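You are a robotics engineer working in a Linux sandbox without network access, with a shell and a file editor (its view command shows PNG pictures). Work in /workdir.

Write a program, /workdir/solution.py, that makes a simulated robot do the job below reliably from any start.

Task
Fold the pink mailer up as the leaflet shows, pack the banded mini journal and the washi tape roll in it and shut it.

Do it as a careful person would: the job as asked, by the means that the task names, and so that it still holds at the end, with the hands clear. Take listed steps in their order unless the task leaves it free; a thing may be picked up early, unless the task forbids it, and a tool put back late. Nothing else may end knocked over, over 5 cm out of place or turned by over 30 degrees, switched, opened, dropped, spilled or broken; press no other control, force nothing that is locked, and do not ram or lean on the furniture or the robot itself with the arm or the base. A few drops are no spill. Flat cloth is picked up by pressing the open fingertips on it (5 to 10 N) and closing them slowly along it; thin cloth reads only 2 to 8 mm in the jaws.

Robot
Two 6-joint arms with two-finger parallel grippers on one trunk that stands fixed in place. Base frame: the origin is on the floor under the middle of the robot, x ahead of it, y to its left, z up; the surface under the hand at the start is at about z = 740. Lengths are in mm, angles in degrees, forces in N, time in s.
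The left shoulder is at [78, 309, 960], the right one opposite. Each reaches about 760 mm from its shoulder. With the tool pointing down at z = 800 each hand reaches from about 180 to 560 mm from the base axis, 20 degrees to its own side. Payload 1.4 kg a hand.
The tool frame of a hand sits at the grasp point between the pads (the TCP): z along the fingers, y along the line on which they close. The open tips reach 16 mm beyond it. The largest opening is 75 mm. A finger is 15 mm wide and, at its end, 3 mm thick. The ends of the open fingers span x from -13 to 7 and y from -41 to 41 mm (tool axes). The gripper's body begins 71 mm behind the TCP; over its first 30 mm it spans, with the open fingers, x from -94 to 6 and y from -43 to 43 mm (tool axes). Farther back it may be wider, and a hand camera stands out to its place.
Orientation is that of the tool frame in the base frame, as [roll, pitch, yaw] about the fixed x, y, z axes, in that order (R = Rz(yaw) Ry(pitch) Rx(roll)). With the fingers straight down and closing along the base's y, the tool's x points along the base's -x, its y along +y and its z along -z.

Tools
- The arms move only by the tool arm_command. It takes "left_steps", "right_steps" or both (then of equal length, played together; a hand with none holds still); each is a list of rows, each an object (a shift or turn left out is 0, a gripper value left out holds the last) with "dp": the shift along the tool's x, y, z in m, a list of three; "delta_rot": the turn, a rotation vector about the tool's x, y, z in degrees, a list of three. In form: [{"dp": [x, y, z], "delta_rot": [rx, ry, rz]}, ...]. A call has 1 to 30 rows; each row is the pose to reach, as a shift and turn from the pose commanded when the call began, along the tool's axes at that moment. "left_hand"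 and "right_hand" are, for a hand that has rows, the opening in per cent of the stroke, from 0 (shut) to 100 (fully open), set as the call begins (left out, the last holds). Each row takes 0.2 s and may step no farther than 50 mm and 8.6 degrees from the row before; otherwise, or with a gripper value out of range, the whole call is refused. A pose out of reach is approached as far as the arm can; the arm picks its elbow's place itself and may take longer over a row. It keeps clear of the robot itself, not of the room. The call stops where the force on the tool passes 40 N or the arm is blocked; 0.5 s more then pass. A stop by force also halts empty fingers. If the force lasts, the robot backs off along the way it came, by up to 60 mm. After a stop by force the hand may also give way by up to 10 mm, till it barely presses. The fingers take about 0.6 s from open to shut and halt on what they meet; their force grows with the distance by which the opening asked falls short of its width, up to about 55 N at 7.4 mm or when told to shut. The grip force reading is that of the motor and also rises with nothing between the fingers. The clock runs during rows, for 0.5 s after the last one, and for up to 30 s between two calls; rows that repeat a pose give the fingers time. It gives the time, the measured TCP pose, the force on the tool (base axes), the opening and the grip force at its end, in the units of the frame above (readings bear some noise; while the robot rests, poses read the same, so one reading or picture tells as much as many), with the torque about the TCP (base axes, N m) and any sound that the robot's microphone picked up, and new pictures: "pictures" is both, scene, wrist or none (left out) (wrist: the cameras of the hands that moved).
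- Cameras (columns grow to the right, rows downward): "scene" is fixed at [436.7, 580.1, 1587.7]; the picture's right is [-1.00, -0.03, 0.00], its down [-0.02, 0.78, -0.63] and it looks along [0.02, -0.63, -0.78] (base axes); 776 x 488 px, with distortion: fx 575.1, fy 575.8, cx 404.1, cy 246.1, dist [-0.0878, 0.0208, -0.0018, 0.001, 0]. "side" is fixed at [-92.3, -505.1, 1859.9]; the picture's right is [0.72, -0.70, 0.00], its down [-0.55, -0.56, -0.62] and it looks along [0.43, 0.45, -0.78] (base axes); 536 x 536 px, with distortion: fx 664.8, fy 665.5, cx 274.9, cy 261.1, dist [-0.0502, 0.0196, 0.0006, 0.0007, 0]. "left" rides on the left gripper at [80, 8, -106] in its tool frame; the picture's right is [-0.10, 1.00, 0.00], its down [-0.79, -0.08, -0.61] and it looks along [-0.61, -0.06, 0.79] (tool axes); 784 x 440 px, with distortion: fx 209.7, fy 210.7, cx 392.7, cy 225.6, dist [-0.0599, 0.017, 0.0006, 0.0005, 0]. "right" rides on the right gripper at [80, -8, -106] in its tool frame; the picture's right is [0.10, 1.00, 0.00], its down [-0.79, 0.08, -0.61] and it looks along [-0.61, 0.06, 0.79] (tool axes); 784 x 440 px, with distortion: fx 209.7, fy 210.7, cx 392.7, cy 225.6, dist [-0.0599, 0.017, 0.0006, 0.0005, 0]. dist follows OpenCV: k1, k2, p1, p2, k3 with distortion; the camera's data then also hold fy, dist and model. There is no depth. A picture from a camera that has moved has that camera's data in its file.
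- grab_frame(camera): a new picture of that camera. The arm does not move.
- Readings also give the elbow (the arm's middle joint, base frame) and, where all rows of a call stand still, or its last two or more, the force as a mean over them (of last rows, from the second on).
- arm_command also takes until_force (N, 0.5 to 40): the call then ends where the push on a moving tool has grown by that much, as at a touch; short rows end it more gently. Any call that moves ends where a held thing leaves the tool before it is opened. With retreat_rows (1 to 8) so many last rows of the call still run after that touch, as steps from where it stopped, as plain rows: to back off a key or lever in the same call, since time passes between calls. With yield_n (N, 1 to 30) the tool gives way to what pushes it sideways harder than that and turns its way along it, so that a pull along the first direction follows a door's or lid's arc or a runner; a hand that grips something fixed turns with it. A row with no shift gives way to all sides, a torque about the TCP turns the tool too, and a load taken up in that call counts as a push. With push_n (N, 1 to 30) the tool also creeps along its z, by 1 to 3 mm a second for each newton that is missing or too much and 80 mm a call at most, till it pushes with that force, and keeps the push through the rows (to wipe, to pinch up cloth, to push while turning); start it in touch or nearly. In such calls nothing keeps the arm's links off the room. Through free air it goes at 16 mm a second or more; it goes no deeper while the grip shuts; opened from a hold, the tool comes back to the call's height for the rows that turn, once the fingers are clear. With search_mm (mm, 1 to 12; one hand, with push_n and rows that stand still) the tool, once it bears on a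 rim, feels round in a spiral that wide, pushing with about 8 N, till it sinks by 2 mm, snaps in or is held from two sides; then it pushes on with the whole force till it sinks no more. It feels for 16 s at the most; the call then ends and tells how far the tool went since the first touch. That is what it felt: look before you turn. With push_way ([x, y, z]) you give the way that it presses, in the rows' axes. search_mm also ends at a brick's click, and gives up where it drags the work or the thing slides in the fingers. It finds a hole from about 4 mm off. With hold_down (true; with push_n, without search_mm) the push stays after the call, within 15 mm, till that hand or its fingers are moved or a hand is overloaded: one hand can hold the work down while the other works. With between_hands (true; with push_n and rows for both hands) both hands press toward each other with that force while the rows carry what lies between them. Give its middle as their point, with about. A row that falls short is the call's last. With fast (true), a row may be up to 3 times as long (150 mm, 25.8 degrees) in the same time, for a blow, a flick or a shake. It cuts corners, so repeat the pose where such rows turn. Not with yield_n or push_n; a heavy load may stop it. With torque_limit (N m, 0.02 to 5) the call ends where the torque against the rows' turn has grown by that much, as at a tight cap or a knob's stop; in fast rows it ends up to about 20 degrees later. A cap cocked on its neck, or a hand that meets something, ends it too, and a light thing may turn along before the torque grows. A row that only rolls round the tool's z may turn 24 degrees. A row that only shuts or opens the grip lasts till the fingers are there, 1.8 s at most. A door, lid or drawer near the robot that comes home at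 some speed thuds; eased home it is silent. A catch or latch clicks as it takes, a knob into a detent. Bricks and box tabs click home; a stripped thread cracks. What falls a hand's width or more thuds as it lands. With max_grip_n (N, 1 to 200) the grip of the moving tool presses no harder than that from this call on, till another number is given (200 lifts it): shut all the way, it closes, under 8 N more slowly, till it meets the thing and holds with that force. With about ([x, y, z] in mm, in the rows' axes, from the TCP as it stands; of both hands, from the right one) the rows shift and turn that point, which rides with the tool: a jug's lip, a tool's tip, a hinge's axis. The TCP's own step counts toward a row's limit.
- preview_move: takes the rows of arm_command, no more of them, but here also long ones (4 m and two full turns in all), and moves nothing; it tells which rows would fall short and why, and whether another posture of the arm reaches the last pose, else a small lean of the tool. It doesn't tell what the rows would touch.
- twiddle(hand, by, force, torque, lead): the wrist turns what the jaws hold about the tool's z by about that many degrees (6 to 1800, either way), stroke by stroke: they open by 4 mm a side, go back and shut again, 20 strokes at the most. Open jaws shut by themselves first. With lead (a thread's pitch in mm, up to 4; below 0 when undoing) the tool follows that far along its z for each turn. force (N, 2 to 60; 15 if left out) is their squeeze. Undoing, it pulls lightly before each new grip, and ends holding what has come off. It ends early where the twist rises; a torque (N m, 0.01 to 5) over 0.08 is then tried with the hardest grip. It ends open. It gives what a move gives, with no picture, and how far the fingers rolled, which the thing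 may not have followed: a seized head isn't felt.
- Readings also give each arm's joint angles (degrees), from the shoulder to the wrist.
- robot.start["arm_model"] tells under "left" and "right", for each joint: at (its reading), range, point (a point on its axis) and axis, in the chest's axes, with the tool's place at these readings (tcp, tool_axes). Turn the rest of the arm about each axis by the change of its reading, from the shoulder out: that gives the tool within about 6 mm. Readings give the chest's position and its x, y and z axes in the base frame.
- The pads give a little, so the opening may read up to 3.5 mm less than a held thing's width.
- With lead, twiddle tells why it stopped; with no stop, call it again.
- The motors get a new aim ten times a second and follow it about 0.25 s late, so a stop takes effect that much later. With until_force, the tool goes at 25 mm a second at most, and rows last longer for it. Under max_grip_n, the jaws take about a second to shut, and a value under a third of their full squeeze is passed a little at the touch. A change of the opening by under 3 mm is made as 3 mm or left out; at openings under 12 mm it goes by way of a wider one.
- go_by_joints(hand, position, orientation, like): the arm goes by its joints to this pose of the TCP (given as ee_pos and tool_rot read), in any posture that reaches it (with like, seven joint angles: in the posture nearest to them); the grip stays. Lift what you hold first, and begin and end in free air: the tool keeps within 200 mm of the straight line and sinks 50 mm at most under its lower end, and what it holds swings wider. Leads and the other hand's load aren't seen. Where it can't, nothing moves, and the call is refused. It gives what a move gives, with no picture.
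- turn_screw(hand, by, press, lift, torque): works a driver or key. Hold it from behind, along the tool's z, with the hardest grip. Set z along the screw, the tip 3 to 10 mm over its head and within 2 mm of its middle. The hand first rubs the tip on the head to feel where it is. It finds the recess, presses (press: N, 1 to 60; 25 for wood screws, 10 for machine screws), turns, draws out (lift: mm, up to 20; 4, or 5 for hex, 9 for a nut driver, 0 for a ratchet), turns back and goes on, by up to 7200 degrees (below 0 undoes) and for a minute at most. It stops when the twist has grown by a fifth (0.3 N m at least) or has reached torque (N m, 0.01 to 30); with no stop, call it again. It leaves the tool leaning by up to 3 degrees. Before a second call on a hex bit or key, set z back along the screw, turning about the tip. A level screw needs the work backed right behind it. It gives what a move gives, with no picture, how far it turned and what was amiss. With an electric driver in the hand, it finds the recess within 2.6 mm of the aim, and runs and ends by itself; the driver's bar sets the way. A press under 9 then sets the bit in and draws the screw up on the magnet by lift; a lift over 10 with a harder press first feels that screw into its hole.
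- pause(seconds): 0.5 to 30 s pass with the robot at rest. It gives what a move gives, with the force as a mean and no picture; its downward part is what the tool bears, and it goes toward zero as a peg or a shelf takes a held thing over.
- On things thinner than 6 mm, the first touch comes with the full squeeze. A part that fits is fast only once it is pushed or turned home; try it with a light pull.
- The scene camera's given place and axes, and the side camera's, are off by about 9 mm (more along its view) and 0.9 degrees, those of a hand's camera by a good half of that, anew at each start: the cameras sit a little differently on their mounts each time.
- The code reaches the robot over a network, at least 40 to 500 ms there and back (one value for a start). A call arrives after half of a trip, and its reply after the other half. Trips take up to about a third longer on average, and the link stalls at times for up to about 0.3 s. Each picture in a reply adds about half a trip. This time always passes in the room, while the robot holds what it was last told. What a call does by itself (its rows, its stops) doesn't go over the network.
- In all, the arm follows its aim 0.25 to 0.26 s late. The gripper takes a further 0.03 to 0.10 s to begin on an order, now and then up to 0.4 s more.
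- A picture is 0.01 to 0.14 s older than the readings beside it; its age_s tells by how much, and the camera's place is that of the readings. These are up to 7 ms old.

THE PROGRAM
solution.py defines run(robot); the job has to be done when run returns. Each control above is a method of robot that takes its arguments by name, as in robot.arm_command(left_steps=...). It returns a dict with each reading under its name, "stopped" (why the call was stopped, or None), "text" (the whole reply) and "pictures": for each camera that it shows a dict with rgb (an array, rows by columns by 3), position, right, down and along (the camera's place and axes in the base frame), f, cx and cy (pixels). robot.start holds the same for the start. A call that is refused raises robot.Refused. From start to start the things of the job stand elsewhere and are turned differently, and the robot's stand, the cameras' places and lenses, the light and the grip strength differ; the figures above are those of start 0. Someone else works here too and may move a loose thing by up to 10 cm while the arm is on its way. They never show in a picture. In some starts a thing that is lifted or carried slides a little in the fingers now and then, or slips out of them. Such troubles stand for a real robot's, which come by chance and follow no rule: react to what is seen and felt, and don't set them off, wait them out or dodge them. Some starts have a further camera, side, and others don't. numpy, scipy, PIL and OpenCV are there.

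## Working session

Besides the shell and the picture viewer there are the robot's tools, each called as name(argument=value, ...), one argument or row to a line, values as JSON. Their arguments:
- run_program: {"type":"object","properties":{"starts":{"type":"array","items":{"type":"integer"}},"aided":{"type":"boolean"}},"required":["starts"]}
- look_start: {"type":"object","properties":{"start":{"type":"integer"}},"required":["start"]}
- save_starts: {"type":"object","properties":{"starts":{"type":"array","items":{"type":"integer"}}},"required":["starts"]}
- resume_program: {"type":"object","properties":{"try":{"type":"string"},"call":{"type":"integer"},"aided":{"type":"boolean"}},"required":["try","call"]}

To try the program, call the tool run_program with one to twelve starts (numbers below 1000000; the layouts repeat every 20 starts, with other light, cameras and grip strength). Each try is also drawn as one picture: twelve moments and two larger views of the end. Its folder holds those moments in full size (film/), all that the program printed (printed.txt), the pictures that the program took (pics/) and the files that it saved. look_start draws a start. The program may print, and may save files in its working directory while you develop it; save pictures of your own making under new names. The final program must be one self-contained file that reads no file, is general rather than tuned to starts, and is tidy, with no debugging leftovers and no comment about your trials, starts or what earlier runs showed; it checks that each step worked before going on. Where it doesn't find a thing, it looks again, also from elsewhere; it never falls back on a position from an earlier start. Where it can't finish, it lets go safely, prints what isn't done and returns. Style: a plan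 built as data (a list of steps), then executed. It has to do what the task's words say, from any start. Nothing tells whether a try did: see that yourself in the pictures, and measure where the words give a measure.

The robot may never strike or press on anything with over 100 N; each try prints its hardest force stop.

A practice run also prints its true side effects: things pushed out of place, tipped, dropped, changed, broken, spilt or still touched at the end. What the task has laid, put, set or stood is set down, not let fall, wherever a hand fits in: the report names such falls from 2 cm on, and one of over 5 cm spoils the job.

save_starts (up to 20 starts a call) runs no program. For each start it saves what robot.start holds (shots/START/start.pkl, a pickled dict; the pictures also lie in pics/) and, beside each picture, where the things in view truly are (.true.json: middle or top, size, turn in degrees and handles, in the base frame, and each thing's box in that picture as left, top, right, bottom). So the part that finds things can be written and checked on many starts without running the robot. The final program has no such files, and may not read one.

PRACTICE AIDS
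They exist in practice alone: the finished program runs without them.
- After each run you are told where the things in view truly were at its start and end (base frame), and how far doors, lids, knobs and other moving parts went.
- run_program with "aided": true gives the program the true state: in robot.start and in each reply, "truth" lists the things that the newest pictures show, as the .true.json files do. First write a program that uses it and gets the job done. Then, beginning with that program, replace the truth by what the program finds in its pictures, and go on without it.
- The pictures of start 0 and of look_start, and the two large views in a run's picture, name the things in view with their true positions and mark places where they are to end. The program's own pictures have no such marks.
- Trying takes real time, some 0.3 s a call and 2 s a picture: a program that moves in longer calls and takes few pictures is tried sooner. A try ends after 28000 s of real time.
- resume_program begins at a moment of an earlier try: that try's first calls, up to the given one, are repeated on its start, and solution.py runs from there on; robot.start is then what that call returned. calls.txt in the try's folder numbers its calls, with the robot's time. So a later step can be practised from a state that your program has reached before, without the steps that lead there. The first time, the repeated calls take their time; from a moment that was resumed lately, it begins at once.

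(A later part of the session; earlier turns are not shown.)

run_program(
  starts=[212,213,214,215,216,217,218,219,220,221,222,223],
)

```text
start 212: the program ran to its end; ended at 1168 s after 731 calls; force stops 0; side effects: none; picture: runs/159_start212/film.png
truly, at the start (base frame, mm): pink mailer middle [401.0, 212.0, 741.0], turned -120.0 degrees; banded mini journal middle [343.0, -159.0, 752.0], turned 146.0 degrees; pink mailer inside top [404.0, 210.0, 743.0], turned -120.0 degrees; washi tape roll middle [400.0, -84.0, 752.0], turned -38.0 degrees; pink mailer front wall middle [331.0, 252.0, 741.0], turned to 0.0 degrees (shut 90.0, open 0.0); pink mailer left front ear middle [386.0, 344.0, 741.0], turned to -0.0 degrees (shut 90.0, open 0.0); pink mailer right front ear middle [279.0, 158.0, 741.0], turned to -0.0 degrees (shut 90.0, open 0.0); pink mailer left outer wall middle [460.0, 313.0, 741.0], turned to -0.0 degrees (shut 90.0, open 0.0); pink mailer right outer wall middle [342.0, 110.0, 741.0], turned to -0.0 degrees (shut 90.0, open 0.0); pink mailer back wall middle [471.0, 171.0, 741.0], turned to -0.0 degrees (shut 90.0, open 0.0); pink mailer left wall top middle [476.0, 341.0, 741.0], turned to -0.0 degrees (shut 90.0, open 0.0); pink mailer right wall top middle [326.0, 82.0, 741.0], turned to -0.0 degrees (shut 90.0, open 0.0); pink mailer left back ear middle [523.0, 265.0, 741.0], turned to 0.0 degrees (shut 90.0, open 0.0); pink mailer right back ear middle [415.0, 79.0, 741.0], turned to 0.0 degrees (shut 90.0, open 0.0); pink mailer left inner wall middle [492.0, 369.0, 741.0], turned to -0.0 degrees (shut 90.0, open 0.0); pink mailer right inner wall middle [310.0, 55.0, 741.0], turned to -0.0 degrees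 (shut 90.0, open 0.0)
truly, at the end (base frame, mm): pink mailer lid middle [399.0, 92.0, 797.0], turned to 91.5 degrees (shut 90.0, open 0.0); pink mailer right wall top middle [400.0, 7.0, 799.0], turned to 92.2 degrees (shut 90.0, open 0.0); pink mailer front wall middle [347.0, 91.0, 770.0], turned to 89.3 degrees (shut 90.0, open 0.0); pink mailer tuck flap middle [350.0, 92.0, 769.0], turned to 88.1 degrees (shut 90.0, open 0.0); pink mailer right lid wing middle [401.0, 15.0, 776.0], turned to 90.7 degrees (shut 90.0, open 0.0); pink mailer right front ear middle [370.0, 7.0, 769.0], turned to 89.4 degrees (shut 90.0, open 0.0); pink mailer right inner wall middle [400.0, 11.0, 771.0], turned to 87.0 degrees (shut 90.0, open 0.0); pink mailer right outer wall middle [400.0, 3.0, 771.0], turned to 89.5 degrees (shut 90.0, open 0.0); pink mailer back wall middle [450.0, 93.0, 771.0], turned to 91.2 degrees (shut 90.0, open 0.0); pink mailer left wall top middle [398.0, 177.0, 799.0], turned to 94.1 degrees (shut 90.0, open 0.0); pink mailer left lid wing middle [399.0, 169.0, 776.0], turned to 89.0 degrees (shut 90.0, open 0.0); pink mailer left inner wall middle [398.0, 173.0, 771.0], turned to 85.1 degrees (shut 90.0, open 0.0); pink mailer left outer wall middle [398.0, 181.0, 771.0], turned to 89.5 degrees (shut 90.0, open 0.0); order board middle [367.0, -127.0, 742.0], turned 142.0 degrees; mailer leaflet middle [787.0, 250.0, 873.0], turned -96.0 degrees
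truly, parts that move: pink mailer front wall turns from 90 (shut) to 0 (open) degrees: 0 at the start, -0.1 to 143.1 on the way, 89.3 at the end; pink mailer left front ear turns from 90 (shut) to 0 (open) degrees: -0 at the start, -19.1 to 144.5 on the way, 89.4 at the end; pink mailer right front ear turns from 90 (shut) to 0 (open) degrees: -0 at the start, -16.6 to 138 on the way, 89.4 at the end; pink mailer left outer wall turns from 90 (shut) to 0 (open) degrees: -0 at the start, -5 to 90.4 on the way, 89.5 at the end; pink mailer right outer wall turns from 90 (shut) to 0 (open) degrees: -0 at the start, -0 to 90.4 on the way, 89.5 at the end; pink mailer back wall turns from 90 (shut) to 0 (open) degrees: -0 at the start, -0.8 to 91.3 on the way, 91.2 at the end; pink mailer left wall top turns from 90 (shut) to 0 (open) degrees: -0 at the start, -0 to 98.6 on the way, 94.1 at the end; pink mailer right wall top turns from 90 (shut) to 0 (open) degrees: -0 at the start, -0 to 94.8 on the way, 92.2 at the end
The mailer is folded, packed and shut.

start 213: the program ran to its end; ended at 1224 s after 720 calls; force stops 0; side effects: none; picture: runs/159_start213/film.png
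truly, at the start (base frame, mm): pink mailer middle [341.0, 152.0, 741.0], turned -84.0 degrees; banded mini journal middle [378.0, -201.0, 752.0], turned -91.0 degrees; pink mailer inside top [345.0, 152.0, 743.0], turned -84.0 degrees; washi tape roll middle [283.0, -193.0, 752.0], turned 85.0 degrees; pink mailer back wall middle [421.0, 160.0, 741.0], turned to -0.0 degrees (shut 90.0, open 0.0); order board middle [338.0, -198.0, 742.0], turned -95.0 degrees; pink mailer right inner wall middle [359.0, -29.0, 741.0], turned to -0.0 degrees (shut 90.0, open 0.0); pink mailer front wall middle [261.0, 144.0, 741.0], turned to 0.0 degrees (shut 90.0, open 0.0); pink mailer left outer wall middle [329.0, 269.0, 741.0], turned to -0.0 degrees (shut 90.0, open 0.0); pink mailer right wall top middle [355.0, 3.0, 741.0], turned to -0.0 degrees (shut 90.0, open 0.0); pink mailer left back ear middle [409.0, 266.0, 741.0], turned to 0.0 degrees (shut 90.0, open 0.0); pink mailer right outer wall middle [352.0, 35.0, 741.0], turned to -0.0 degrees (shut 90.0, open 0.0); pink mailer right back ear middle [430.0, 53.0, 741.0], turned to 0.0 degrees (shut 90.0, open 0.0); pink mailer left front ear middle [251.0, 251.0, 741.0], turned to -0.0 degrees (shut 90.0, open 0.0); pink mailer right front ear middle [273.0, 37.0, 741.0], turned to -0.0 degrees (shut 90.0, open 0.0); pink mailer left wall top middle [326.0, 301.0, 741.0], turned to -0.0 degrees (shut 90.0, open 0.0)
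truly, at the end (base frame, mm): pink mailer middle [395.0, 92.0, 741.0], turned -89.0 degrees; pink mailer lid middle [395.0, 92.0, 797.0], turned to 91.5 degrees (shut 90.0, open 0.0); pink mailer right wall top middle [396.0, 7.0, 799.0], turned to 91.1 degrees (shut 90.0, open 0.0); pink mailer front wall middle [343.0, 91.0, 770.0], turned to 89.3 degrees (shut 90.0, open 0.0); pink mailer tuck flap middle [346.0, 91.0, 769.0], turned to 88.1 degrees (shut 90.0, open 0.0); pink mailer right lid wing middle [397.0, 15.0, 776.0], turned to 90.4 degrees (shut 90.0, open 0.0); pink mailer right front ear middle [366.0, 7.0, 769.0], turned to 89.4 degrees (shut 90.0, open 0.0); pink mailer right inner wall middle [396.0, 11.0, 771.0], turned to 88.2 degrees (shut 90.0, open 0.0); pink mailer right outer wall middle [396.0, 3.0, 771.0], turned to 89.5 degrees (shut 90.0, open 0.0); pink mailer back wall middle [446.0, 92.0, 771.0], turned to 91.2 degrees (shut 90.0, open 0.0); pink mailer left wall top middle [394.0, 177.0, 799.0], turned to 94.1 degrees (shut 90.0, open 0.0); pink mailer left lid wing middle [395.0, 169.0, 776.0], turned to 89.0 degrees (shut 90.0, open 0.0); pink mailer left inner wall middle [394.0, 173.0, 771.0], turned to 85.2 degrees (shut 90.0, open 0.0); pink mailer left outer wall middle [394.0, 180.0, 771.0], turned to 89.5 degrees (shut 90.0, open 0.0); order board middle [338.0, -198.0, 742.0], turned -95.0 degrees; mailer leaflet middle [726.0, 84.0, 873.0], turned -86.0 degrees
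truly, parts that move: pink mailer back wall turns from 90 (shut) to 0 (open) degrees: -0 at the start, -1.1 to 91.3 on the way, 91.2 at the end; pink mailer right inner wall turns from 90 (shut) to 0 (open) degrees: -0 at the start, -0 to 111.1 on the way, 88.2 at the end; pink mailer front wall turns from 90 (shut) to 0 (open) degrees: 0 at the start, 0 to 143 on the way, 89.3 at the end; pink mailer left outer wall turns from 90 (shut) to 0 (open) degrees: -0 at the start, -5.1 to 90.4 on the way, 89.5 at the end; pink mailer right wall top turns from 90 (shut) to 0 (open) degrees: -0 at the start, -0 to 93.4 on the way, 91.1 at the end; pink mailer left back ear turns from 90 (shut) to 0 (open) degrees: 0 at the start, -20.2 to 146.3 on the way, 90 at the end; pink mailer right outer wall turns from 90 (shut) to 0 (open) degrees: -0 at the start, -0.1 to 90.4 on the way, 89.5 at the end; pink mailer right back ear turns from 90 (shut) to 0 (open) degrees: 0 at the start, -18.5 to 142.7 on the way, 89.4 at the end
The mailer is folded, packed and shut.

start 214: the program ran to its end; ended at 1146 s after 739 calls; force stops 0; side effects: none; picture: runs/159_start214/film.png
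truly, at the start (base frame, mm): pink mailer middle [407.0, 151.0, 741.0], turned -72.0 degrees; banded mini journal middle [505.0, -134.0, 752.0], turned 132.0 degrees; pink mailer inside top [411.0, 152.0, 743.0], turned -72.0 degrees; washi tape roll middle [580.0, -75.0, 752.0], turned -52.0 degrees; pink mailer right front ear middle [365.0, 24.0, 741.0], turned to -0.0 degrees (shut 90.0, open 0.0); pink mailer left front ear middle [299.0, 229.0, 741.0], turned to -0.0 degrees (shut 90.0, open 0.0); pink mailer left outer wall middle [371.0, 263.0, 741.0], turned to -0.0 degrees (shut 90.0, open 0.0); pink mailer left wall top middle [361.0, 294.0, 741.0], turned to -0.0 degrees (shut 90.0, open 0.0); pink mailer right inner wall middle [463.0, -22.0, 741.0], turned to -0.0 degrees (shut 90.0, open 0.0); pink mailer front wall middle [331.0, 126.0, 741.0], turned to 0.0 degrees (shut 90.0, open 0.0); pink mailer right wall top middle [453.0, 8.0, 741.0], turned to -0.0 degrees (shut 90.0, open 0.0); pink mailer left inner wall middle [351.0, 324.0, 741.0], turned to -0.0 degrees (shut 90.0, open 0.0); pink mailer right outer wall middle [443.0, 39.0, 741.0], turned to -0.0 degrees (shut 90.0, open 0.0); pink mailer left back ear middle [449.0, 277.0, 741.0], turned to 0.0 degrees (shut 90.0, open 0.0); pink mailer back wall middle [484.0, 176.0, 741.0], turned to -0.0 degrees (shut 90.0, open 0.0); order board middle [536.0, -109.0, 742.0], turned 128.0 degrees
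truly, at the end (base frame, mm): pink mailer middle [401.0, 90.0, 741.0], turned -89.0 degrees; pink mailer lid middle [401.0, 90.0, 797.0], turned to 91.5 degrees (shut 90.0, open 0.0); pink mailer right wall top middle [403.0, 5.0, 800.0], turned to 87.3 degrees (shut 90.0, open 0.0); pink mailer front wall middle [349.0, 89.0, 770.0], turned to 89.3 degrees (shut 90.0, open 0.0); pink mailer tuck flap middle [352.0, 89.0, 769.0], turned to 88.1 degrees (shut 90.0, open 0.0); pink mailer right lid wing middle [404.0, 14.0, 776.0], turned to 93.6 degrees (shut 90.0, open 0.0); pink mailer right front ear middle [373.0, 4.0, 769.0], turned to 89.4 degrees (shut 90.0, open 0.0); pink mailer right inner wall middle [403.0, 9.0, 772.0], turned to 92.0 degrees (shut 90.0, open 0.0); pink mailer right outer wall middle [403.0, 2.0, 771.0], turned to 89.5 degrees (shut 90.0, open 0.0); pink mailer back wall middle [452.0, 91.0, 771.0], turned to 91.2 degrees (shut 90.0, open 0.0); pink mailer left wall top middle [399.0, 175.0, 799.0], turned to 94.2 degrees (shut 90.0, open 0.0); pink mailer left lid wing middle [400.0, 167.0, 776.0], turned to 89.2 degrees (shut 90.0, open 0.0); pink mailer left inner wall middle [399.0, 171.0, 771.0], turned to 85.0 degrees (shut 90.0, open 0.0); pink mailer left outer wall middle [399.0, 179.0, 771.0], turned to 89.5 degrees (shut 90.0, open 0.0); order board middle [536.0, -109.0, 742.0], turned 128.0 degrees
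truly, parts that move: pink mailer right front ear turns from 90 (shut) to 0 (open) degrees: -0 at the start, -16.8 to 139 on the way, 89.4 at the end; pink mailer left front ear turns from 90 (shut) to 0 (open) degrees: -0 at the start, -19.4 to 141.1 on the way, 89.4 at the end; pink mailer left outer wall turns from 90 (shut) to 0 (open) degrees: -0 at the start, -2.5 to 90.4 on the way, 89.5 at the end; pink mailer left wall top turns from 90 (shut) to 0 (open) degrees: -0 at the start, -0 to 99.4 on the way, 94.2 at the end; pink mailer right inner wall turns from 90 (shut) to 0 (open) degrees: -0 at the start, -0 to 112.8 on the way, 92 at the end; pink mailer front wall turns from 90 (shut) to 0 (open) degrees: 0 at the start, 0 to 143.2 on the way, 89.3 at the end; pink mailer right wall top turns from 90 (shut) to 0 (open) degrees: -0 at the start, -0 to 94.3 on the way, 87.3 at the end; pink mailer left inner wall turns from 90 (shut) to 0 (open) degrees: -0 at the start, -0 to 109.4 on the way, 85 at the end
The mailer is folded, packed and shut.

start 215: the program ran to its end; ended at 1245 s after 745 calls; force stops 0; side effects: none; picture: runs/159_start215/film.png
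truly, at the start (base frame, mm): pink mailer middle [297.0, 228.0, 741.0], turned -97.0 degrees; banded mini journal middle [347.0, -95.0, 752.0], turned -21.0 degrees; pink mailer inside top [301.0, 228.0, 743.0], turned -97.0 degrees; washi tape roll middle [308.0, -181.0, 752.0], turned 155.0 degrees; pink mailer left outer wall middle [311.0, 345.0, 741.0], turned to -0.0 degrees (shut 90.0, open 0.0); pink mailer left back ear middle [388.0, 326.0, 741.0], turned to 0.0 degrees (shut 90.0, open 0.0); pink mailer back wall middle [377.0, 219.0, 741.0], turned to -0.0 degrees (shut 90.0, open 0.0); pink mailer left wall top middle [314.0, 377.0, 741.0], turned to -0.0 degrees (shut 90.0, open 0.0); pink mailer left front ear middle [231.0, 344.0, 741.0], turned to -0.0 degrees (shut 90.0, open 0.0); pink mailer front wall middle [218.0, 237.0, 741.0], turned to 0.0 degrees (shut 90.0, open 0.0); pink mailer left inner wall middle [318.0, 408.0, 741.0], turned to -0.0 degrees (shut 90.0, open 0.0); pink mailer left lid wing middle [467.0, 307.0, 741.0], turned to 0.0 degrees (shut 90.0, open 0.0); pink mailer lid middle [456.0, 210.0, 741.0], turned to -0.0 degrees (shut 90.0, open 0.0); pink mailer right outer wall middle [284.0, 111.0, 741.0], turned to -0.0 degrees (shut 90.0, open 0.0); pink mailer right back ear middle [363.0, 112.0, 741.0], turned to 0.0 degrees (shut 90.0, open 0.0); pink mailer right front ear middle [206.0, 130.0, 741.0], turned to -0.0 degrees (shut 90.0, open 0.0)
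truly, at the end (base frame, mm): pink mailer lid middle [392.0, 92.0, 797.0], turned to 91.5 degrees (shut 90.0, open 0.0); pink mailer right wall top middle [392.0, 7.0, 799.0], turned to 91.7 degrees (shut 90.0, open 0.0); pink mailer front wall middle [340.0, 92.0, 770.0], turned to 89.3 degrees (shut 90.0, open 0.0); pink mailer tuck flap middle [343.0, 92.0, 769.0], turned to 88.1 degrees (shut 90.0, open 0.0); pink mailer right lid wing middle [393.0, 16.0, 776.0], turned to 93.6 degrees (shut 90.0, open 0.0); pink mailer right front ear middle [362.0, 7.0, 769.0], turned to 89.4 degrees (shut 90.0, open 0.0); pink mailer right inner wall middle [392.0, 11.0, 771.0], turned to 87.6 degrees (shut 90.0, open 0.0); pink mailer right outer wall middle [392.0, 4.0, 771.0], turned to 89.5 degrees (shut 90.0, open 0.0); pink mailer back wall middle [443.0, 92.0, 771.0], turned to 91.2 degrees (shut 90.0, open 0.0); pink mailer left wall top middle [392.0, 177.0, 799.0], turned to 94.4 degrees (shut 90.0, open 0.0); pink mailer left lid wing middle [393.0, 169.0, 776.0], turned to 89.1 degrees (shut 90.0, open 0.0); pink mailer left inner wall middle [392.0, 173.0, 771.0], turned to 84.9 degrees (shut 90.0, open 0.0); pink mailer left outer wall middle [392.0, 181.0, 771.0], turned to 89.5 degrees (shut 90.0, open 0.0); order board middle [331.0, -131.0, 742.0], turned -25.0 degrees; mailer leaflet middle [741.0, 262.0, 873.0], turned -94.0 degrees
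truly, parts that move: pink mailer left outer wall turns from 90 (shut) to 0 (open) degrees: -0 at the start, -4 to 90.4 on the way, 89.5 at the end; pink mailer left back ear turns from 90 (shut) to 0 (open) degrees: 0 at the start, -20.6 to 144.3 on the way, 89.6 at the end; pink mailer back wall turns from 90 (shut) to 0 (open) degrees: -0 at the start, -1.4 to 91.3 on the way, 91.2 at the end; pink mailer left wall top turns from 90 (shut) to 0 (open) degrees: -0 at the start, -0.1 to 99.1 on the way, 94.4 at the end; pink mailer left front ear turns from 90 (shut) to 0 (open) degrees: -0 at the start, -18 to 143.9 on the way, 89.4 at the end; pink mailer front wall turns from 90 (shut) to 0 (open) degrees: 0 at the start, 0 to 142.6 on the way, 89.3 at the end; pink mailer left inner wall turns from 90 (shut) to 0 (open) degrees: -0 at the start, -0 to 110.7 on the way, 84.9 at the end; pink mailer left lid wing turns from 90 (shut) to 0 (open) degrees: 0 at the start, -0.5 to 149.3 on the way, 89.1 at the end
The mailer is folded, packed and shut.

start 216: the program ran to its end; ended at 1483 s after 732 calls; force stops 0; side effects: none; picture: runs/159_start216/film.png
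truly, at the start (base frame, mm): pink mailer middle [428.0, 204.0, 742.0], turned -94.0 degrees; banded mini journal middle [411.0, -140.0, 752.0], turned -138.0 degrees; pink mailer inside top [432.0, 203.0, 743.0], turned -94.0 degrees; washi tape roll middle [353.0, -65.0, 752.0], turned 38.0 degrees; pink mailer front wall middle [348.0, 209.0, 742.0], turned to 0.0 degrees (shut 90.0, open 0.0); pink mailer right front ear middle [342.0, 101.0, 742.0], turned to -0.0 degrees (shut 90.0, open 0.0); pink mailer left front ear middle [355.0, 316.0, 742.0], turned to -0.0 degrees (shut 90.0, open 0.0); pink mailer right outer wall middle [420.0, 86.0, 742.0], turned to -0.0 degrees (shut 90.0, open 0.0); pink mailer left outer wall middle [435.0, 321.0, 742.0], turned to -0.0 degrees (shut 90.0, open 0.0); pink mailer right wall top middle [418.0, 54.0, 742.0], turned to 0.0 degrees (shut 90.0, open 0.0); pink mailer back wall middle [508.0, 198.0, 742.0], turned to -0.0 degrees (shut 90.0, open 0.0); pink mailer left wall top middle [437.0, 353.0, 742.0], turned to 0.0 degrees (shut 90.0, open 0.0); pink mailer right inner wall middle [416.0, 23.0, 742.0], turned to 0.0 degrees (shut 90.0, open 0.0); pink mailer right back ear middle [500.0, 91.0, 742.0], turned to -0.0 degrees (shut 90.0, open 0.0); pink mailer left back ear middle [513.0, 306.0, 742.0], turned to 0.0 degrees (shut 90.0, open 0.0); pink mailer left inner wall middle [439.0, 385.0, 742.0], turned to 0.0 degrees (shut 90.0, open 0.0)
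truly, at the end (base frame, mm): pink mailer middle [404.0, 90.0, 741.0], turned -90.0 degrees; pink mailer lid middle [404.0, 90.0, 797.0], turned to 91.5 degrees (shut 90.0, open 0.0); pink mailer right wall top middle [404.0, 5.0, 800.0], turned to 89.3 degrees (shut 90.0, open 0.0); pink mailer front wall middle [352.0, 90.0, 770.0], turned to 89.3 degrees (shut 90.0, open 0.0); pink mailer tuck flap middle [355.0, 90.0, 769.0], turned to 88.1 degrees (shut 90.0, open 0.0); pink mailer right lid wing middle [405.0, 14.0, 776.0], turned to 92.4 degrees (shut 90.0, open 0.0); pink mailer right front ear middle [375.0, 5.0, 769.0], turned to 89.4 degrees (shut 90.0, open 0.0); pink mailer right inner wall middle [404.0, 9.0, 771.0], turned to 90.0 degrees (shut 90.0, open 0.0); pink mailer right outer wall middle [404.0, 2.0, 771.0], turned to 89.5 degrees (shut 90.0, open 0.0); pink mailer back wall middle [455.0, 90.0, 771.0], turned to 91.2 degrees (shut 90.0, open 0.0); pink mailer left wall top middle [404.0, 175.0, 799.0], turned to 94.0 degrees (shut 90.0, open 0.0); pink mailer left lid wing middle [405.0, 167.0, 776.0], turned to 89.3 degrees (shut 90.0, open 0.0); pink mailer left inner wall middle [404.0, 172.0, 771.0], turned to 85.3 degrees (shut 90.0, open 0.0); pink mailer left outer wall middle [404.0, 179.0, 771.0], turned to 89.5 degrees (shut 90.0, open 0.0); order board middle [386.0, -109.0, 742.0], turned -142.0 degrees; mailer leaflet middle [787.0, 221.0, 873.0], turned -85.0 degrees
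truly, parts that move: pink mailer front wall turns from 90 (shut) to 0 (open) degrees: 0 at the start, 0 to 143.1 on the way, 89.3 at the end; pink mailer right front ear turns from 90 (shut) to 0 (open) degrees: -0 at the start, -16.7 to 138.6 on the way, 89.4 at the end; pink mailer left front ear turns from 90 (shut) to 0 (open) degrees: -0 at the start, -19.2 to 143.8 on the way, 89.4 at the end; pink mailer right outer wall turns from 90 (shut) to 0 (open) degrees: -0 at the start, -0.2 to 90.4 on the way, 89.5 at the end; pink mailer left outer wall turns from 90 (shut) to 0 (open) degrees: -0 at the start, -4.9 to 90.5 on the way, 89.5 at the end; pink mailer right wall top turns from 90 (shut) to 0 (open) degrees: 0 at the start, 0 to 95.7 on the way, 89.3 at the end; pink mailer back wall turns from 90 (shut) to 0 (open) degrees: -0 at the start, -0.2 to 91.3 on the way, 91.2 at the end; pink mailer left wall top turns from 90 (shut) to 0 (open) degrees: 0 at the start, 0 to 99 on the way, 94 at the end
The mailer is folded, packed and shut.

start 217: the program ran to its end; ended at 1206 s after 748 calls; force stops 0; side effects: none; picture: runs/159_start217/film.png
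truly, at the start (base frame, mm): pink mailer middle [381.0, 169.0, 741.0], turned -66.0 degrees; banded mini journal middle [385.0, -198.0, 752.0], turned -177.0 degrees; pink mailer inside top [385.0, 171.0, 743.0], turned -66.0 degrees; washi tape roll middle [386.0, -103.0, 752.0], turned -1.0 degrees; pink mailer front wall middle [307.0, 137.0, 741.0], turned to 0.0 degrees (shut 90.0, open 0.0); pink mailer back wall middle [455.0, 201.0, 741.0], turned to -0.0 degrees (shut 90.0, open 0.0); pink mailer left outer wall middle [334.0, 277.0, 741.0], turned to -0.0 degrees (shut 90.0, open 0.0); pink mailer left front ear middle [266.0, 236.0, 741.0], turned to -0.0 degrees (shut 90.0, open 0.0); pink mailer right outer wall middle [428.0, 61.0, 741.0], turned to -0.0 degrees (shut 90.0, open 0.0); pink mailer right front ear middle [351.0, 39.0, 741.0], turned to -0.0 degrees (shut 90.0, open 0.0); pink mailer left back ear middle [411.0, 299.0, 741.0], turned to 0.0 degrees (shut 90.0, open 0.0); pink mailer left wall top middle [321.0, 307.0, 741.0], turned to -0.0 degrees (shut 90.0, open 0.0); pink mailer right back ear middle [496.0, 102.0, 741.0], turned to 0.0 degrees (shut 90.0, open 0.0); pink mailer right wall top middle [441.0, 32.0, 741.0], turned to -0.0 degrees (shut 90.0, open 0.0); pink mailer left inner wall middle [309.0, 335.0, 741.0], turned to -0.0 degrees (shut 90.0, open 0.0); pink mailer lid middle [527.0, 233.0, 741.0], turned to -0.0 degrees (shut 90.0, open 0.0)
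truly, at the end (base frame, mm): pink mailer lid middle [402.0, 92.0, 797.0], turned to 91.5 degrees (shut 90.0, open 0.0); pink mailer right wall top middle [401.0, 7.0, 800.0], turned to 87.3 degrees (shut 90.0, open 0.0); pink mailer front wall middle [350.0, 93.0, 770.0], turned to 89.3 degrees (shut 90.0, open 0.0); pink mailer tuck flap middle [353.0, 93.0, 769.0], turned to 88.1 degrees (shut 90.0, open 0.0); pink mailer right lid wing middle [402.0, 15.0, 776.0], turned to 90.2 degrees (shut 90.0, open 0.0); pink mailer right front ear middle [371.0, 7.0, 769.0], turned to 89.4 degrees (shut 90.0, open 0.0); pink mailer right inner wall middle [401.0, 11.0, 772.0], turned to 92.0 degrees (shut 90.0, open 0.0); pink mailer right outer wall middle [401.0, 3.0, 771.0], turned to 89.5 degrees (shut 90.0, open 0.0); pink mailer left wall top middle [403.0, 177.0, 799.0], turned to 94.4 degrees (shut 90.0, open 0.0); pink mailer back wall middle [453.0, 91.0, 771.0], turned to 91.2 degrees (shut 90.0, open 0.0); pink mailer left lid wing middle [404.0, 169.0, 776.0], turned to 89.1 degrees (shut 90.0, open 0.0); pink mailer left inner wall middle [403.0, 173.0, 771.0], turned to 84.9 degrees (shut 90.0, open 0.0); pink mailer left outer wall middle [403.0, 181.0, 771.0], turned to 89.5 degrees (shut 90.0, open 0.0); order board middle [384.0, -159.0, 742.0], turned 179.0 degrees
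truly, parts that move: pink mailer front wall turns from 90 (shut) to 0 (open) degrees: 0 at the start, 0 to 142.5 on the way, 89.3 at the end; pink mailer back wall turns from 90 (shut) to 0 (open) degrees: -0 at the start, -0.4 to 91.3 on the way, 91.2 at the end; pink mailer left outer wall turns from 90 (shut) to 0 (open) degrees: -0 at the start, -4.1 to 90.4 on the way, 89.5 at the end; pink mailer left front ear turns from 90 (shut) to 0 (open) degrees: -0 at the start, -17.9 to 142.5 on the way, 89.4 at the end; pink mailer right outer wall turns from 90 (shut) to 0 (open) degrees: -0 at the start, -0.1 to 90.4 on the way, 89.5 at the end; pink mailer right front ear turns from 90 (shut) to 0 (open) degrees: -0 at the start, -15.4 to 135.9 on the way, 89.4 at the end; pink mailer left back ear turns from 90 (shut) to 0 (open) degrees: 0 at the start, -20.3 to 142.9 on the way, 89.6 at the end; pink mailer left wall top turns from 90 (shut) to 0 (open) degrees: -0 at the start, -0.2 to 99.2 on the way, 94.4 at the end
The mailer is folded, packed and shut.

start 218: the program ran to its end; ended at 1083 s after 702 calls; force stops 0; side effects: none; picture: runs/159_start218/film.png
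truly, at the start (base frame, mm): pink mailer middle [335.0, 160.0, 741.0], turned -117.0 degrees; banded mini journal middle [419.0, -138.0, 752.0], turned 116.0 degrees; pink mailer inside top [338.0, 158.0, 743.0], turned -117.0 degrees; washi tape roll middle [507.0, -102.0, 752.0], turned -68.0 degrees; pink mailer front wall middle [264.0, 196.0, 741.0], turned to 0.0 degrees (shut 90.0, open 0.0); pink mailer left front ear middle [314.0, 291.0, 741.0], turned to -0.0 degrees (shut 90.0, open 0.0); pink mailer left outer wall middle [389.0, 264.0, 741.0], turned to -0.0 degrees (shut 90.0, open 0.0); pink mailer left wall top middle [404.0, 293.0, 741.0], turned to -0.0 degrees (shut 90.0, open 0.0); pink mailer right inner wall middle [252.0, -1.0, 741.0], turned to -0.0 degrees (shut 90.0, open 0.0); pink mailer right wall top middle [266.0, 27.0, 741.0], turned to -0.0 degrees (shut 90.0, open 0.0); pink mailer left back ear middle [454.0, 219.0, 741.0], turned to 0.0 degrees (shut 90.0, open 0.0); pink mailer back wall middle [406.0, 123.0, 741.0], turned to -0.0 degrees (shut 90.0, open 0.0); pink mailer right back ear middle [356.0, 28.0, 741.0], turned to 0.0 degrees (shut 90.0, open 0.0); pink mailer left inner wall middle [418.0, 321.0, 741.0], turned to -0.0 degrees (shut 90.0, open 0.0); order board middle [456.0, -123.0, 742.0], turned 112.0 degrees; pink mailer right outer wall middle [281.0, 55.0, 741.0], turned to -0.0 degrees (shut 90.0, open 0.0)
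truly, at the end (base frame, mm): pink mailer middle [395.0, 93.0, 741.0], turned -90.0 degrees; pink mailer lid middle [395.0, 93.0, 797.0], turned to 91.5 degrees (shut 90.0, open 0.0); pink mailer right wall top middle [395.0, 8.0, 799.0], turned to 92.0 degrees (shut 90.0, open 0.0); pink mailer front wall middle [343.0, 93.0, 770.0], turned to 89.3 degrees (shut 90.0, open 0.0); pink mailer tuck flap middle [346.0, 93.0, 769.0], turned to 88.1 degrees (shut 90.0, open 0.0); pink mailer right lid wing middle [396.0, 18.0, 776.0], turned to 94.6 degrees (shut 90.0, open 0.0); pink mailer right front ear middle [366.0, 8.0, 769.0], turned to 89.4 degrees (shut 90.0, open 0.0); pink mailer right inner wall middle [395.0, 12.0, 771.0], turned to 87.3 degrees (shut 90.0, open 0.0); pink mailer right outer wall middle [395.0, 4.0, 771.0], turned to 89.5 degrees (shut 90.0, open 0.0); pink mailer left wall top middle [395.0, 178.0, 799.0], turned to 93.8 degrees (shut 90.0, open 0.0); pink mailer back wall middle [446.0, 93.0, 771.0], turned to 91.2 degrees (shut 90.0, open 0.0); pink mailer left lid wing middle [396.0, 170.0, 776.0], turned to 88.9 degrees (shut 90.0, open 0.0); pink mailer left inner wall middle [395.0, 174.0, 771.0], turned to 85.5 degrees (shut 90.0, open 0.0); pink mailer left outer wall middle [395.0, 182.0, 771.0], turned to 89.5 degrees (shut 90.0, open 0.0); order board middle [454.0, -121.0, 742.0], turned 113.0 degrees; mailer leaflet middle [730.0, 220.0, 873.0], turned -73.0 degrees
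truly, parts that move: pink mailer front wall turns from 90 (shut) to 0 (open) degrees: 0 at the start, 0 to 143.3 on the way, 89.3 at the end; pink mailer left front ear turns from 90 (shut) to 0 (open) degrees: -0 at the start, -19.7 to 145 on the way, 89.4 at the end; pink mailer left outer wall turns from 90 (shut) to 0 (open) degrees: -0 at the start, -5.9 to 90.4 on the way, 89.5 at the end; pink mailer left wall top turns from 90 (shut) to 0 (open) degrees: -0 at the start, -0 to 99.2 on the way, 93.8 at the end; pink mailer right inner wall turns from 90 (shut) to 0 (open) degrees: -0 at the start, -0 to 111 on the way, 87.3 at the end; pink mailer right wall top turns from 90 (shut) to 0 (open) degrees: -0 at the start, -0.2 to 96.9 on the way, 92 at the end; pink mailer left back ear turns from 90 (shut) to 0 (open) degrees: 0 at the start, -19.9 to 146.3 on the way, 89.5 at the end; pink mailer back wall turns from 90 (shut) to 0 (open) degrees: -0 at the start, -0.1 to 91.3 on the way, 91.2 at the end
The mailer is folded, packed and shut.

start 219: the program ran to its end; ended at 1259 s after 759 calls; force stops 0; side effects: none; picture: runs/159_start219/film.png
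truly, at the start (base frame, mm): pink mailer middle [260.0, 226.0, 741.0], turned -88.0 degrees; banded mini journal middle [219.0, -69.0, 752.0], turned 83.0 degrees; pink mailer inside top [264.0, 226.0, 743.0], turned -88.0 degrees; washi tape roll middle [312.0, -86.0, 752.0], turned -101.0 degrees; pink mailer right inner wall middle [267.0, 45.0, 741.0], turned to -0.0 degrees (shut 90.0, open 0.0); order board middle [258.0, -76.0, 742.0], turned 79.0 degrees; pink mailer back wall middle [341.0, 229.0, 741.0], turned to -0.0 degrees (shut 90.0, open 0.0); pink mailer left back ear middle [335.0, 336.0, 741.0], turned to 0.0 degrees (shut 90.0, open 0.0); pink mailer right wall top middle [266.0, 76.0, 741.0], turned to -0.0 degrees (shut 90.0, open 0.0); pink mailer left outer wall middle [256.0, 343.0, 741.0], turned to -0.0 degrees (shut 90.0, open 0.0); pink mailer left wall top middle [255.0, 376.0, 741.0], turned to -0.0 degrees (shut 90.0, open 0.0); pink mailer right outer wall middle [265.0, 109.0, 741.0], turned to -0.0 degrees (shut 90.0, open 0.0); pink mailer front wall middle [180.0, 223.0, 741.0], turned to 0.0 degrees (shut 90.0, open 0.0); pink mailer lid middle [420.0, 232.0, 741.0], turned to -0.0 degrees (shut 90.0, open 0.0); pink mailer left lid wing middle [416.0, 330.0, 741.0], turned to 0.0 degrees (shut 90.0, open 0.0); pink mailer left front ear middle [177.0, 331.0, 741.0], turned to -0.0 degrees (shut 90.0, open 0.0)
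truly, at the end (base frame, mm): pink mailer middle [402.0, 89.0, 741.0], turned -91.0 degrees; pink mailer lid middle [403.0, 89.0, 797.0], turned to 91.5 degrees (shut 90.0, open 0.0); pink mailer right wall top middle [401.0, 4.0, 800.0], turned to 86.2 degrees (shut 90.0, open 0.0); pink mailer front wall middle [350.0, 90.0, 770.0], turned to 89.3 degrees (shut 90.0, open 0.0); pink mailer tuck flap middle [353.0, 90.0, 769.0], turned to 88.1 degrees (shut 90.0, open 0.0); pink mailer right lid wing middle [402.0, 12.0, 776.0], turned to 90.4 degrees (shut 90.0, open 0.0); pink mailer right front ear middle [371.0, 5.0, 769.0], turned to 89.4 degrees (shut 90.0, open 0.0); pink mailer right inner wall middle [401.0, 8.0, 772.0], turned to 93.1 degrees (shut 90.0, open 0.0); pink mailer right outer wall middle [401.0, 1.0, 771.0], turned to 89.5 degrees (shut 90.0, open 0.0); pink mailer back wall middle [453.0, 88.0, 771.0], turned to 91.2 degrees (shut 90.0, open 0.0); pink mailer left wall top middle [404.0, 174.0, 799.0], turned to 93.8 degrees (shut 90.0, open 0.0); pink mailer left lid wing middle [405.0, 166.0, 776.0], turned to 89.0 degrees (shut 90.0, open 0.0); pink mailer left inner wall middle [404.0, 171.0, 771.0], turned to 85.5 degrees (shut 90.0, open 0.0); pink mailer left outer wall middle [404.0, 178.0, 771.0], turned to 89.5 degrees (shut 90.0, open 0.0); order board middle [258.0, -75.0, 742.0], turned 79.0 degrees; mailer leaflet middle [698.0, 228.0, 873.0], turned -72.0 degrees
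truly, parts that move: pink mailer right inner wall turns from 90 (shut) to 0 (open) degrees: -0 at the start, -0 to 111.9 on the way, 93.1 at the end; pink mailer back wall turns from 90 (shut) to 0 (open) degrees: -0 at the start, -0.2 to 91.3 on the way, 91.2 at the end; pink mailer left back ear turns from 90 (shut) to 0 (open) degrees: 0 at the start, -19.7 to 144.6 on the way, 89.5 at the end; pink mailer right wall top turns from 90 (shut) to 0 (open) degrees: -0 at the start, -0 to 96.6 on the way, 86.2 at the end; pink mailer left outer wall turns from 90 (shut) to 0 (open) degrees: -0 at the start, -2.4 to 90.4 on the way, 89.5 at the end; pink mailer left wall top turns from 90 (shut) to 0 (open) degrees: -0 at the start, -0.1 to 99.3 on the way, 93.8 at the end; pink mailer right outer wall turns from 90 (shut) to 0 (open) degrees: -0 at the start, -0 to 90.4 on the way, 89.5 at the end; pink mailer front wall turns from 90 (shut) to 0 (open) degrees: 0 at the start, 0 to 142.5 on the way, 89.3 at the end
pack the journal: the journal is not fast in the hand
The mailer is folded, packed and shut.

start 220: the program ran to its end; ended at 1089 s after 714 calls; force stops 0; side effects: none; picture: runs/159_start220/film.png
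truly, at the start (base frame, mm): pink mailer middle [390.0, 70.0, 741.0], turned -108.0 degrees; banded mini journal middle [508.0, -229.0, 752.0], turned -5.0 degrees; pink mailer inside top [394.0, 69.0, 743.0], turned -108.0 degrees; washi tape roll middle [495.0, -323.0, 752.0], turned 171.0 degrees; pink mailer front wall middle [314.0, 95.0, 741.0], turned to 0.0 degrees (shut 90.0, open 0.0); pink mailer right front ear middle [281.0, -7.0, 741.0], turned to -0.0 degrees (shut 90.0, open 0.0); pink mailer right outer wall middle [353.0, -42.0, 741.0], turned to -0.0 degrees (shut 90.0, open 0.0); pink mailer right inner wall middle [333.0, -102.0, 741.0], turned to -0.0 degrees (shut 90.0, open 0.0); pink mailer right wall top middle [343.0, -72.0, 741.0], turned to -0.0 degrees (shut 90.0, open 0.0); pink mailer left front ear middle [349.0, 197.0, 741.0], turned to -0.0 degrees (shut 90.0, open 0.0); pink mailer right back ear middle [431.0, -57.0, 741.0], turned to 0.0 degrees (shut 90.0, open 0.0); pink mailer back wall middle [467.0, 45.0, 741.0], turned to -0.0 degrees (shut 90.0, open 0.0); order board middle [503.0, -269.0, 742.0], turned -9.0 degrees; pink mailer left outer wall middle [427.0, 181.0, 741.0], turned to -0.0 degrees (shut 90.0, open 0.0); pink mailer left wall top middle [437.0, 212.0, 741.0], turned to -0.0 degrees (shut 90.0, open 0.0); pink mailer left back ear middle [499.0, 147.0, 741.0], turned to 0.0 degrees (shut 90.0, open 0.0)
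truly, at the end (base frame, mm): pink mailer middle [402.0, 92.0, 741.0], turned -91.0 degrees; pink mailer lid middle [402.0, 92.0, 797.0], turned to 91.5 degrees (shut 90.0, open 0.0); pink mailer right wall top middle [400.0, 7.0, 800.0], turned to 86.0 degrees (shut 90.0, open 0.0); pink mailer front wall middle [350.0, 93.0, 770.0], turned to 89.3 degrees (shut 90.0, open 0.0); pink mailer tuck flap middle [353.0, 93.0, 769.0], turned to 88.1 degrees (shut 90.0, open 0.0); pink mailer right lid wing middle [401.0, 17.0, 776.0], turned to 93.3 degrees (shut 90.0, open 0.0); pink mailer right front ear middle [371.0, 8.0, 769.0], turned to 89.4 degrees (shut 90.0, open 0.0); pink mailer right inner wall middle [400.0, 11.0, 772.0], turned to 93.3 degrees (shut 90.0, open 0.0); pink mailer right outer wall middle [400.0, 4.0, 771.0], turned to 89.5 degrees (shut 90.0, open 0.0); pink mailer back wall middle [453.0, 91.0, 771.0], turned to 91.2 degrees (shut 90.0, open 0.0); pink mailer left wall top middle [404.0, 178.0, 799.0], turned to 94.4 degrees (shut 90.0, open 0.0); pink mailer left lid wing middle [405.0, 170.0, 776.0], turned to 89.0 degrees (shut 90.0, open 0.0); pink mailer left inner wall middle [404.0, 174.0, 771.0], turned to 84.9 degrees (shut 90.0, open 0.0); pink mailer left outer wall middle [404.0, 181.0, 771.0], turned to 89.5 degrees (shut 90.0, open 0.0); order board middle [503.0, -269.0, 742.0], turned -9.0 degrees; mailer leaflet middle [802.0, 107.0, 873.0], turned -103.0 degrees
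truly, parts that move: pink mailer front wall turns from 90 (shut) to 0 (open) degrees: 0 at the start, -0.2 to 142.2 on the way, 89.3 at the end; pink mailer right front ear turns from 90 (shut) to 0 (open) degrees: -0 at the start, -14.7 to 140.4 on the way, 89.4 at the end; pink mailer right outer wall turns from 90 (shut) to 0 (open) degrees: -0 at the start, -0.2 to 90.4 on the way, 89.5 at the end; pink mailer right inner wall turns from 90 (shut) to 0 (open) degrees: -0 at the start, -0 to 111 on the way, 93.3 at the end; pink mailer right wall top turns from 90 (shut) to 0 (open) degrees: -0 at the start, -0 to 96.2 on the way, 86 at the end; pink mailer left front ear turns from 90 (shut) to 0 (open) degrees: -0 at the start, -17.1 to 143.3 on the way, 89.4 at the end; pink mailer right back ear turns from 90 (shut) to 0 (open) degrees: 0 at the start, -19.4 to 143.7 on the way, 89.4 at the end; pink mailer back wall turns from 90 (shut) to 0 (open) degrees: -0 at the start, -0.9 to 144 on the way, 91.2 at the end
The mailer is folded, packed and shut.

start 221: the program ran to its end; ended at 1197 s after 726 calls; force stops 0; side effects: none; picture: runs/159_start221/film.png
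truly, at the start (base frame, mm): pink mailer middle [373.0, 236.0, 741.0], turned -127.0 degrees; banded mini journal middle [391.0, -109.0, 752.0], turned 63.0 degrees; pink mailer inside top [377.0, 234.0, 743.0], turned -127.0 degrees; washi tape roll middle [473.0, -158.0, 752.0], turned -121.0 degrees; pink mailer front wall middle [309.0, 285.0, 741.0], turned to 0.0 degrees (shut 90.0, open 0.0); pink mailer right front ear middle [246.0, 198.0, 741.0], turned to -0.0 degrees (shut 90.0, open 0.0); pink mailer right outer wall middle [303.0, 143.0, 741.0], turned to -0.0 degrees (shut 90.0, open 0.0); pink mailer right wall top middle [283.0, 117.0, 741.0], turned to -0.0 degrees (shut 90.0, open 0.0); pink mailer back wall middle [438.0, 188.0, 741.0], turned to -0.0 degrees (shut 90.0, open 0.0); pink mailer right back ear middle [372.0, 103.0, 741.0], turned to 0.0 degrees (shut 90.0, open 0.0); pink mailer left front ear middle [375.0, 370.0, 741.0], turned to -0.0 degrees (shut 90.0, open 0.0); pink mailer right inner wall middle [264.0, 91.0, 741.0], turned to 0.0 degrees (shut 90.0, open 0.0); pink mailer left outer wall middle [444.0, 330.0, 741.0], turned to -0.0 degrees (shut 90.0, open 0.0); pink mailer left back ear middle [501.0, 275.0, 741.0], turned to 0.0 degrees (shut 90.0, open 0.0); pink mailer left wall top middle [463.0, 356.0, 741.0], turned to -0.0 degrees (shut 90.0, open 0.0); pink mailer lid middle [501.0, 141.0, 741.0], turned to -0.0 degrees (shut 90.0, open 0.0)
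truly, at the end (base frame, mm): pink mailer lid middle [407.0, 92.0, 797.0], turned to 91.5 degrees (shut 90.0, open 0.0); pink mailer right wall top middle [408.0, 7.0, 800.0], turned to 90.3 degrees (shut 90.0, open 0.0); pink mailer front wall middle [355.0, 91.0, 770.0], turned to 89.3 degrees (shut 90.0, open 0.0); pink mailer tuck flap middle [358.0, 91.0, 769.0], turned to 88.1 degrees (shut 90.0, open 0.0); pink mailer right lid wing middle [409.0, 15.0, 776.0], turned to 91.0 degrees (shut 90.0, open 0.0); pink mailer right front ear middle [378.0, 6.0, 769.0], turned to 89.4 degrees (shut 90.0, open 0.0); pink mailer right inner wall middle [408.0, 10.0, 771.0], turned to 89.0 degrees (shut 90.0, open 0.0); pink mailer right outer wall middle [408.0, 3.0, 771.0], turned to 89.5 degrees (shut 90.0, open 0.0); pink mailer back wall middle [458.0, 92.0, 771.0], turned to 91.2 degrees (shut 90.0, open 0.0); pink mailer left wall top middle [406.0, 177.0, 799.0], turned to 93.7 degrees (shut 90.0, open 0.0); pink mailer left lid wing middle [407.0, 169.0, 776.0], turned to 89.3 degrees (shut 90.0, open 0.0); pink mailer left inner wall middle [406.0, 173.0, 771.0], turned to 85.6 degrees (shut 90.0, open 0.0); pink mailer left outer wall middle [406.0, 180.0, 771.0], turned to 89.5 degrees (shut 90.0, open 0.0); order board middle [425.0, -129.0, 742.0], turned 59.0 degrees; mailer leaflet middle [764.0, 236.0, 873.0], turned -80.0 degrees
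truly, parts that move: pink mailer front wall turns from 90 (shut) to 0 (open) degrees: 0 at the start, -0.4 to 142.8 on the way, 89.3 at the end; pink mailer right front ear turns from 90 (shut) to 0 (open) degrees: -0 at the start, -15.9 to 135.6 on the way, 89.4 at the end; pink mailer right outer wall turns from 90 (shut) to 0 (open) degrees: -0 at the start, -0.1 to 90.4 on the way, 89.5 at the end; pink mailer right wall top turns from 90 (shut) to 0 (open) degrees: -0 at the start, -0 to 94.5 on the way, 90.3 at the end; pink mailer back wall turns from 90 (shut) to 0 (open) degrees: -0 at the start, -1.1 to 91.3 on the way, 91.2 at the end; pink mailer right back ear turns from 90 (shut) to 0 (open) degrees: 0 at the start, -18.2 to 142.8 on the way, 89.4 at the end; pink mailer left front ear turns from 90 (shut) to 0 (open) degrees: -0 at the start, -18.4 to 141.5 on the way, 89.4 at the end; pink mailer right inner wall turns from 90 (shut) to 0 (open) degrees: 0 at the start, 0 to 111.5 on the way, 89 at the end
The mailer is folded, packed and shut.

start 222: the program ran to its end; ended at 1430 s after 936 calls; force stops 0; side effects: none; picture: runs/159_start222/film.png
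truly, at the start (base frame, mm): pink mailer middle [292.0, 130.0, 741.0], turned -55.0 degrees; banded mini journal middle [221.0, -142.0, 752.0], turned 58.0 degrees; pink mailer inside top [295.0, 132.0, 743.0], turned -55.0 degrees; washi tape roll middle [298.0, -198.0, 752.0], turned -126.0 degrees; pink mailer back wall middle [357.0, 177.0, 741.0], turned to -0.0 degrees (shut 90.0, open 0.0); pink mailer lid middle [422.0, 222.0, 741.0], turned to -0.0 degrees (shut 90.0, open 0.0); pink mailer right back ear middle [418.0, 88.0, 741.0], turned to 0.0 degrees (shut 90.0, open 0.0); pink mailer right lid wing middle [479.0, 142.0, 741.0], turned to 0.0 degrees (shut 90.0, open 0.0); pink mailer left back ear middle [294.0, 263.0, 741.0], turned to 0.0 degrees (shut 90.0, open 0.0); pink mailer right outer wall middle [359.0, 34.0, 741.0], turned to -0.0 degrees (shut 90.0, open 0.0); pink mailer left lid wing middle [365.0, 302.0, 741.0], turned to 0.0 degrees (shut 90.0, open 0.0); pink mailer left outer wall middle [224.0, 226.0, 741.0], turned to -0.0 degrees (shut 90.0, open 0.0); pink mailer right wall top middle [378.0, 8.0, 741.0], turned to -0.0 degrees (shut 90.0, open 0.0); pink mailer front wall middle [226.0, 84.0, 741.0], turned to 0.0 degrees (shut 90.0, open 0.0); pink mailer tuck flap middle [483.0, 266.0, 741.0], turned to -0.0 degrees (shut 90.0, open 0.0); pink mailer right front ear middle [289.0, -3.0, 741.0], turned to -0.0 degrees (shut 90.0, open 0.0)
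truly, at the end (base frame, mm): pink mailer lid middle [398.0, 95.0, 797.0], turned to 91.5 degrees (shut 90.0, open 0.0); pink mailer right wall top middle [398.0, 10.0, 799.0], turned to 92.7 degrees (shut 90.0, open 0.0); pink mailer front wall middle [345.0, 95.0, 770.0], turned to 89.3 degrees (shut 90.0, open 0.0); pink mailer tuck flap middle [348.0, 95.0, 769.0], turned to 88.1 degrees (shut 90.0, open 0.0); pink mailer right lid wing middle [399.0, 19.0, 776.0], turned to 92.6 degrees (shut 90.0, open 0.0); pink mailer right front ear middle [369.0, 10.0, 769.0], turned to 89.4 degrees (shut 90.0, open 0.0); pink mailer right inner wall middle [398.0, 14.0, 771.0], turned to 86.6 degrees (shut 90.0, open 0.0); pink mailer right outer wall middle [398.0, 7.0, 771.0], turned to 89.5 degrees (shut 90.0, open 0.0); pink mailer back wall middle [448.0, 96.0, 771.0], turned to 91.2 degrees (shut 90.0, open 0.0); pink mailer left wall top middle [396.0, 181.0, 799.0], turned to 94.1 degrees (shut 90.0, open 0.0); pink mailer left lid wing middle [398.0, 173.0, 776.0], turned to 89.0 degrees (shut 90.0, open 0.0); pink mailer left inner wall middle [396.0, 177.0, 771.0], turned to 85.2 degrees (shut 90.0, open 0.0); pink mailer left outer wall middle [396.0, 184.0, 771.0], turned to 89.5 degrees (shut 90.0, open 0.0); order board middle [254.0, -165.0, 742.0], turned 54.0 degrees; mailer leaflet middle [666.0, 148.0, 873.0], turned -99.0 degrees
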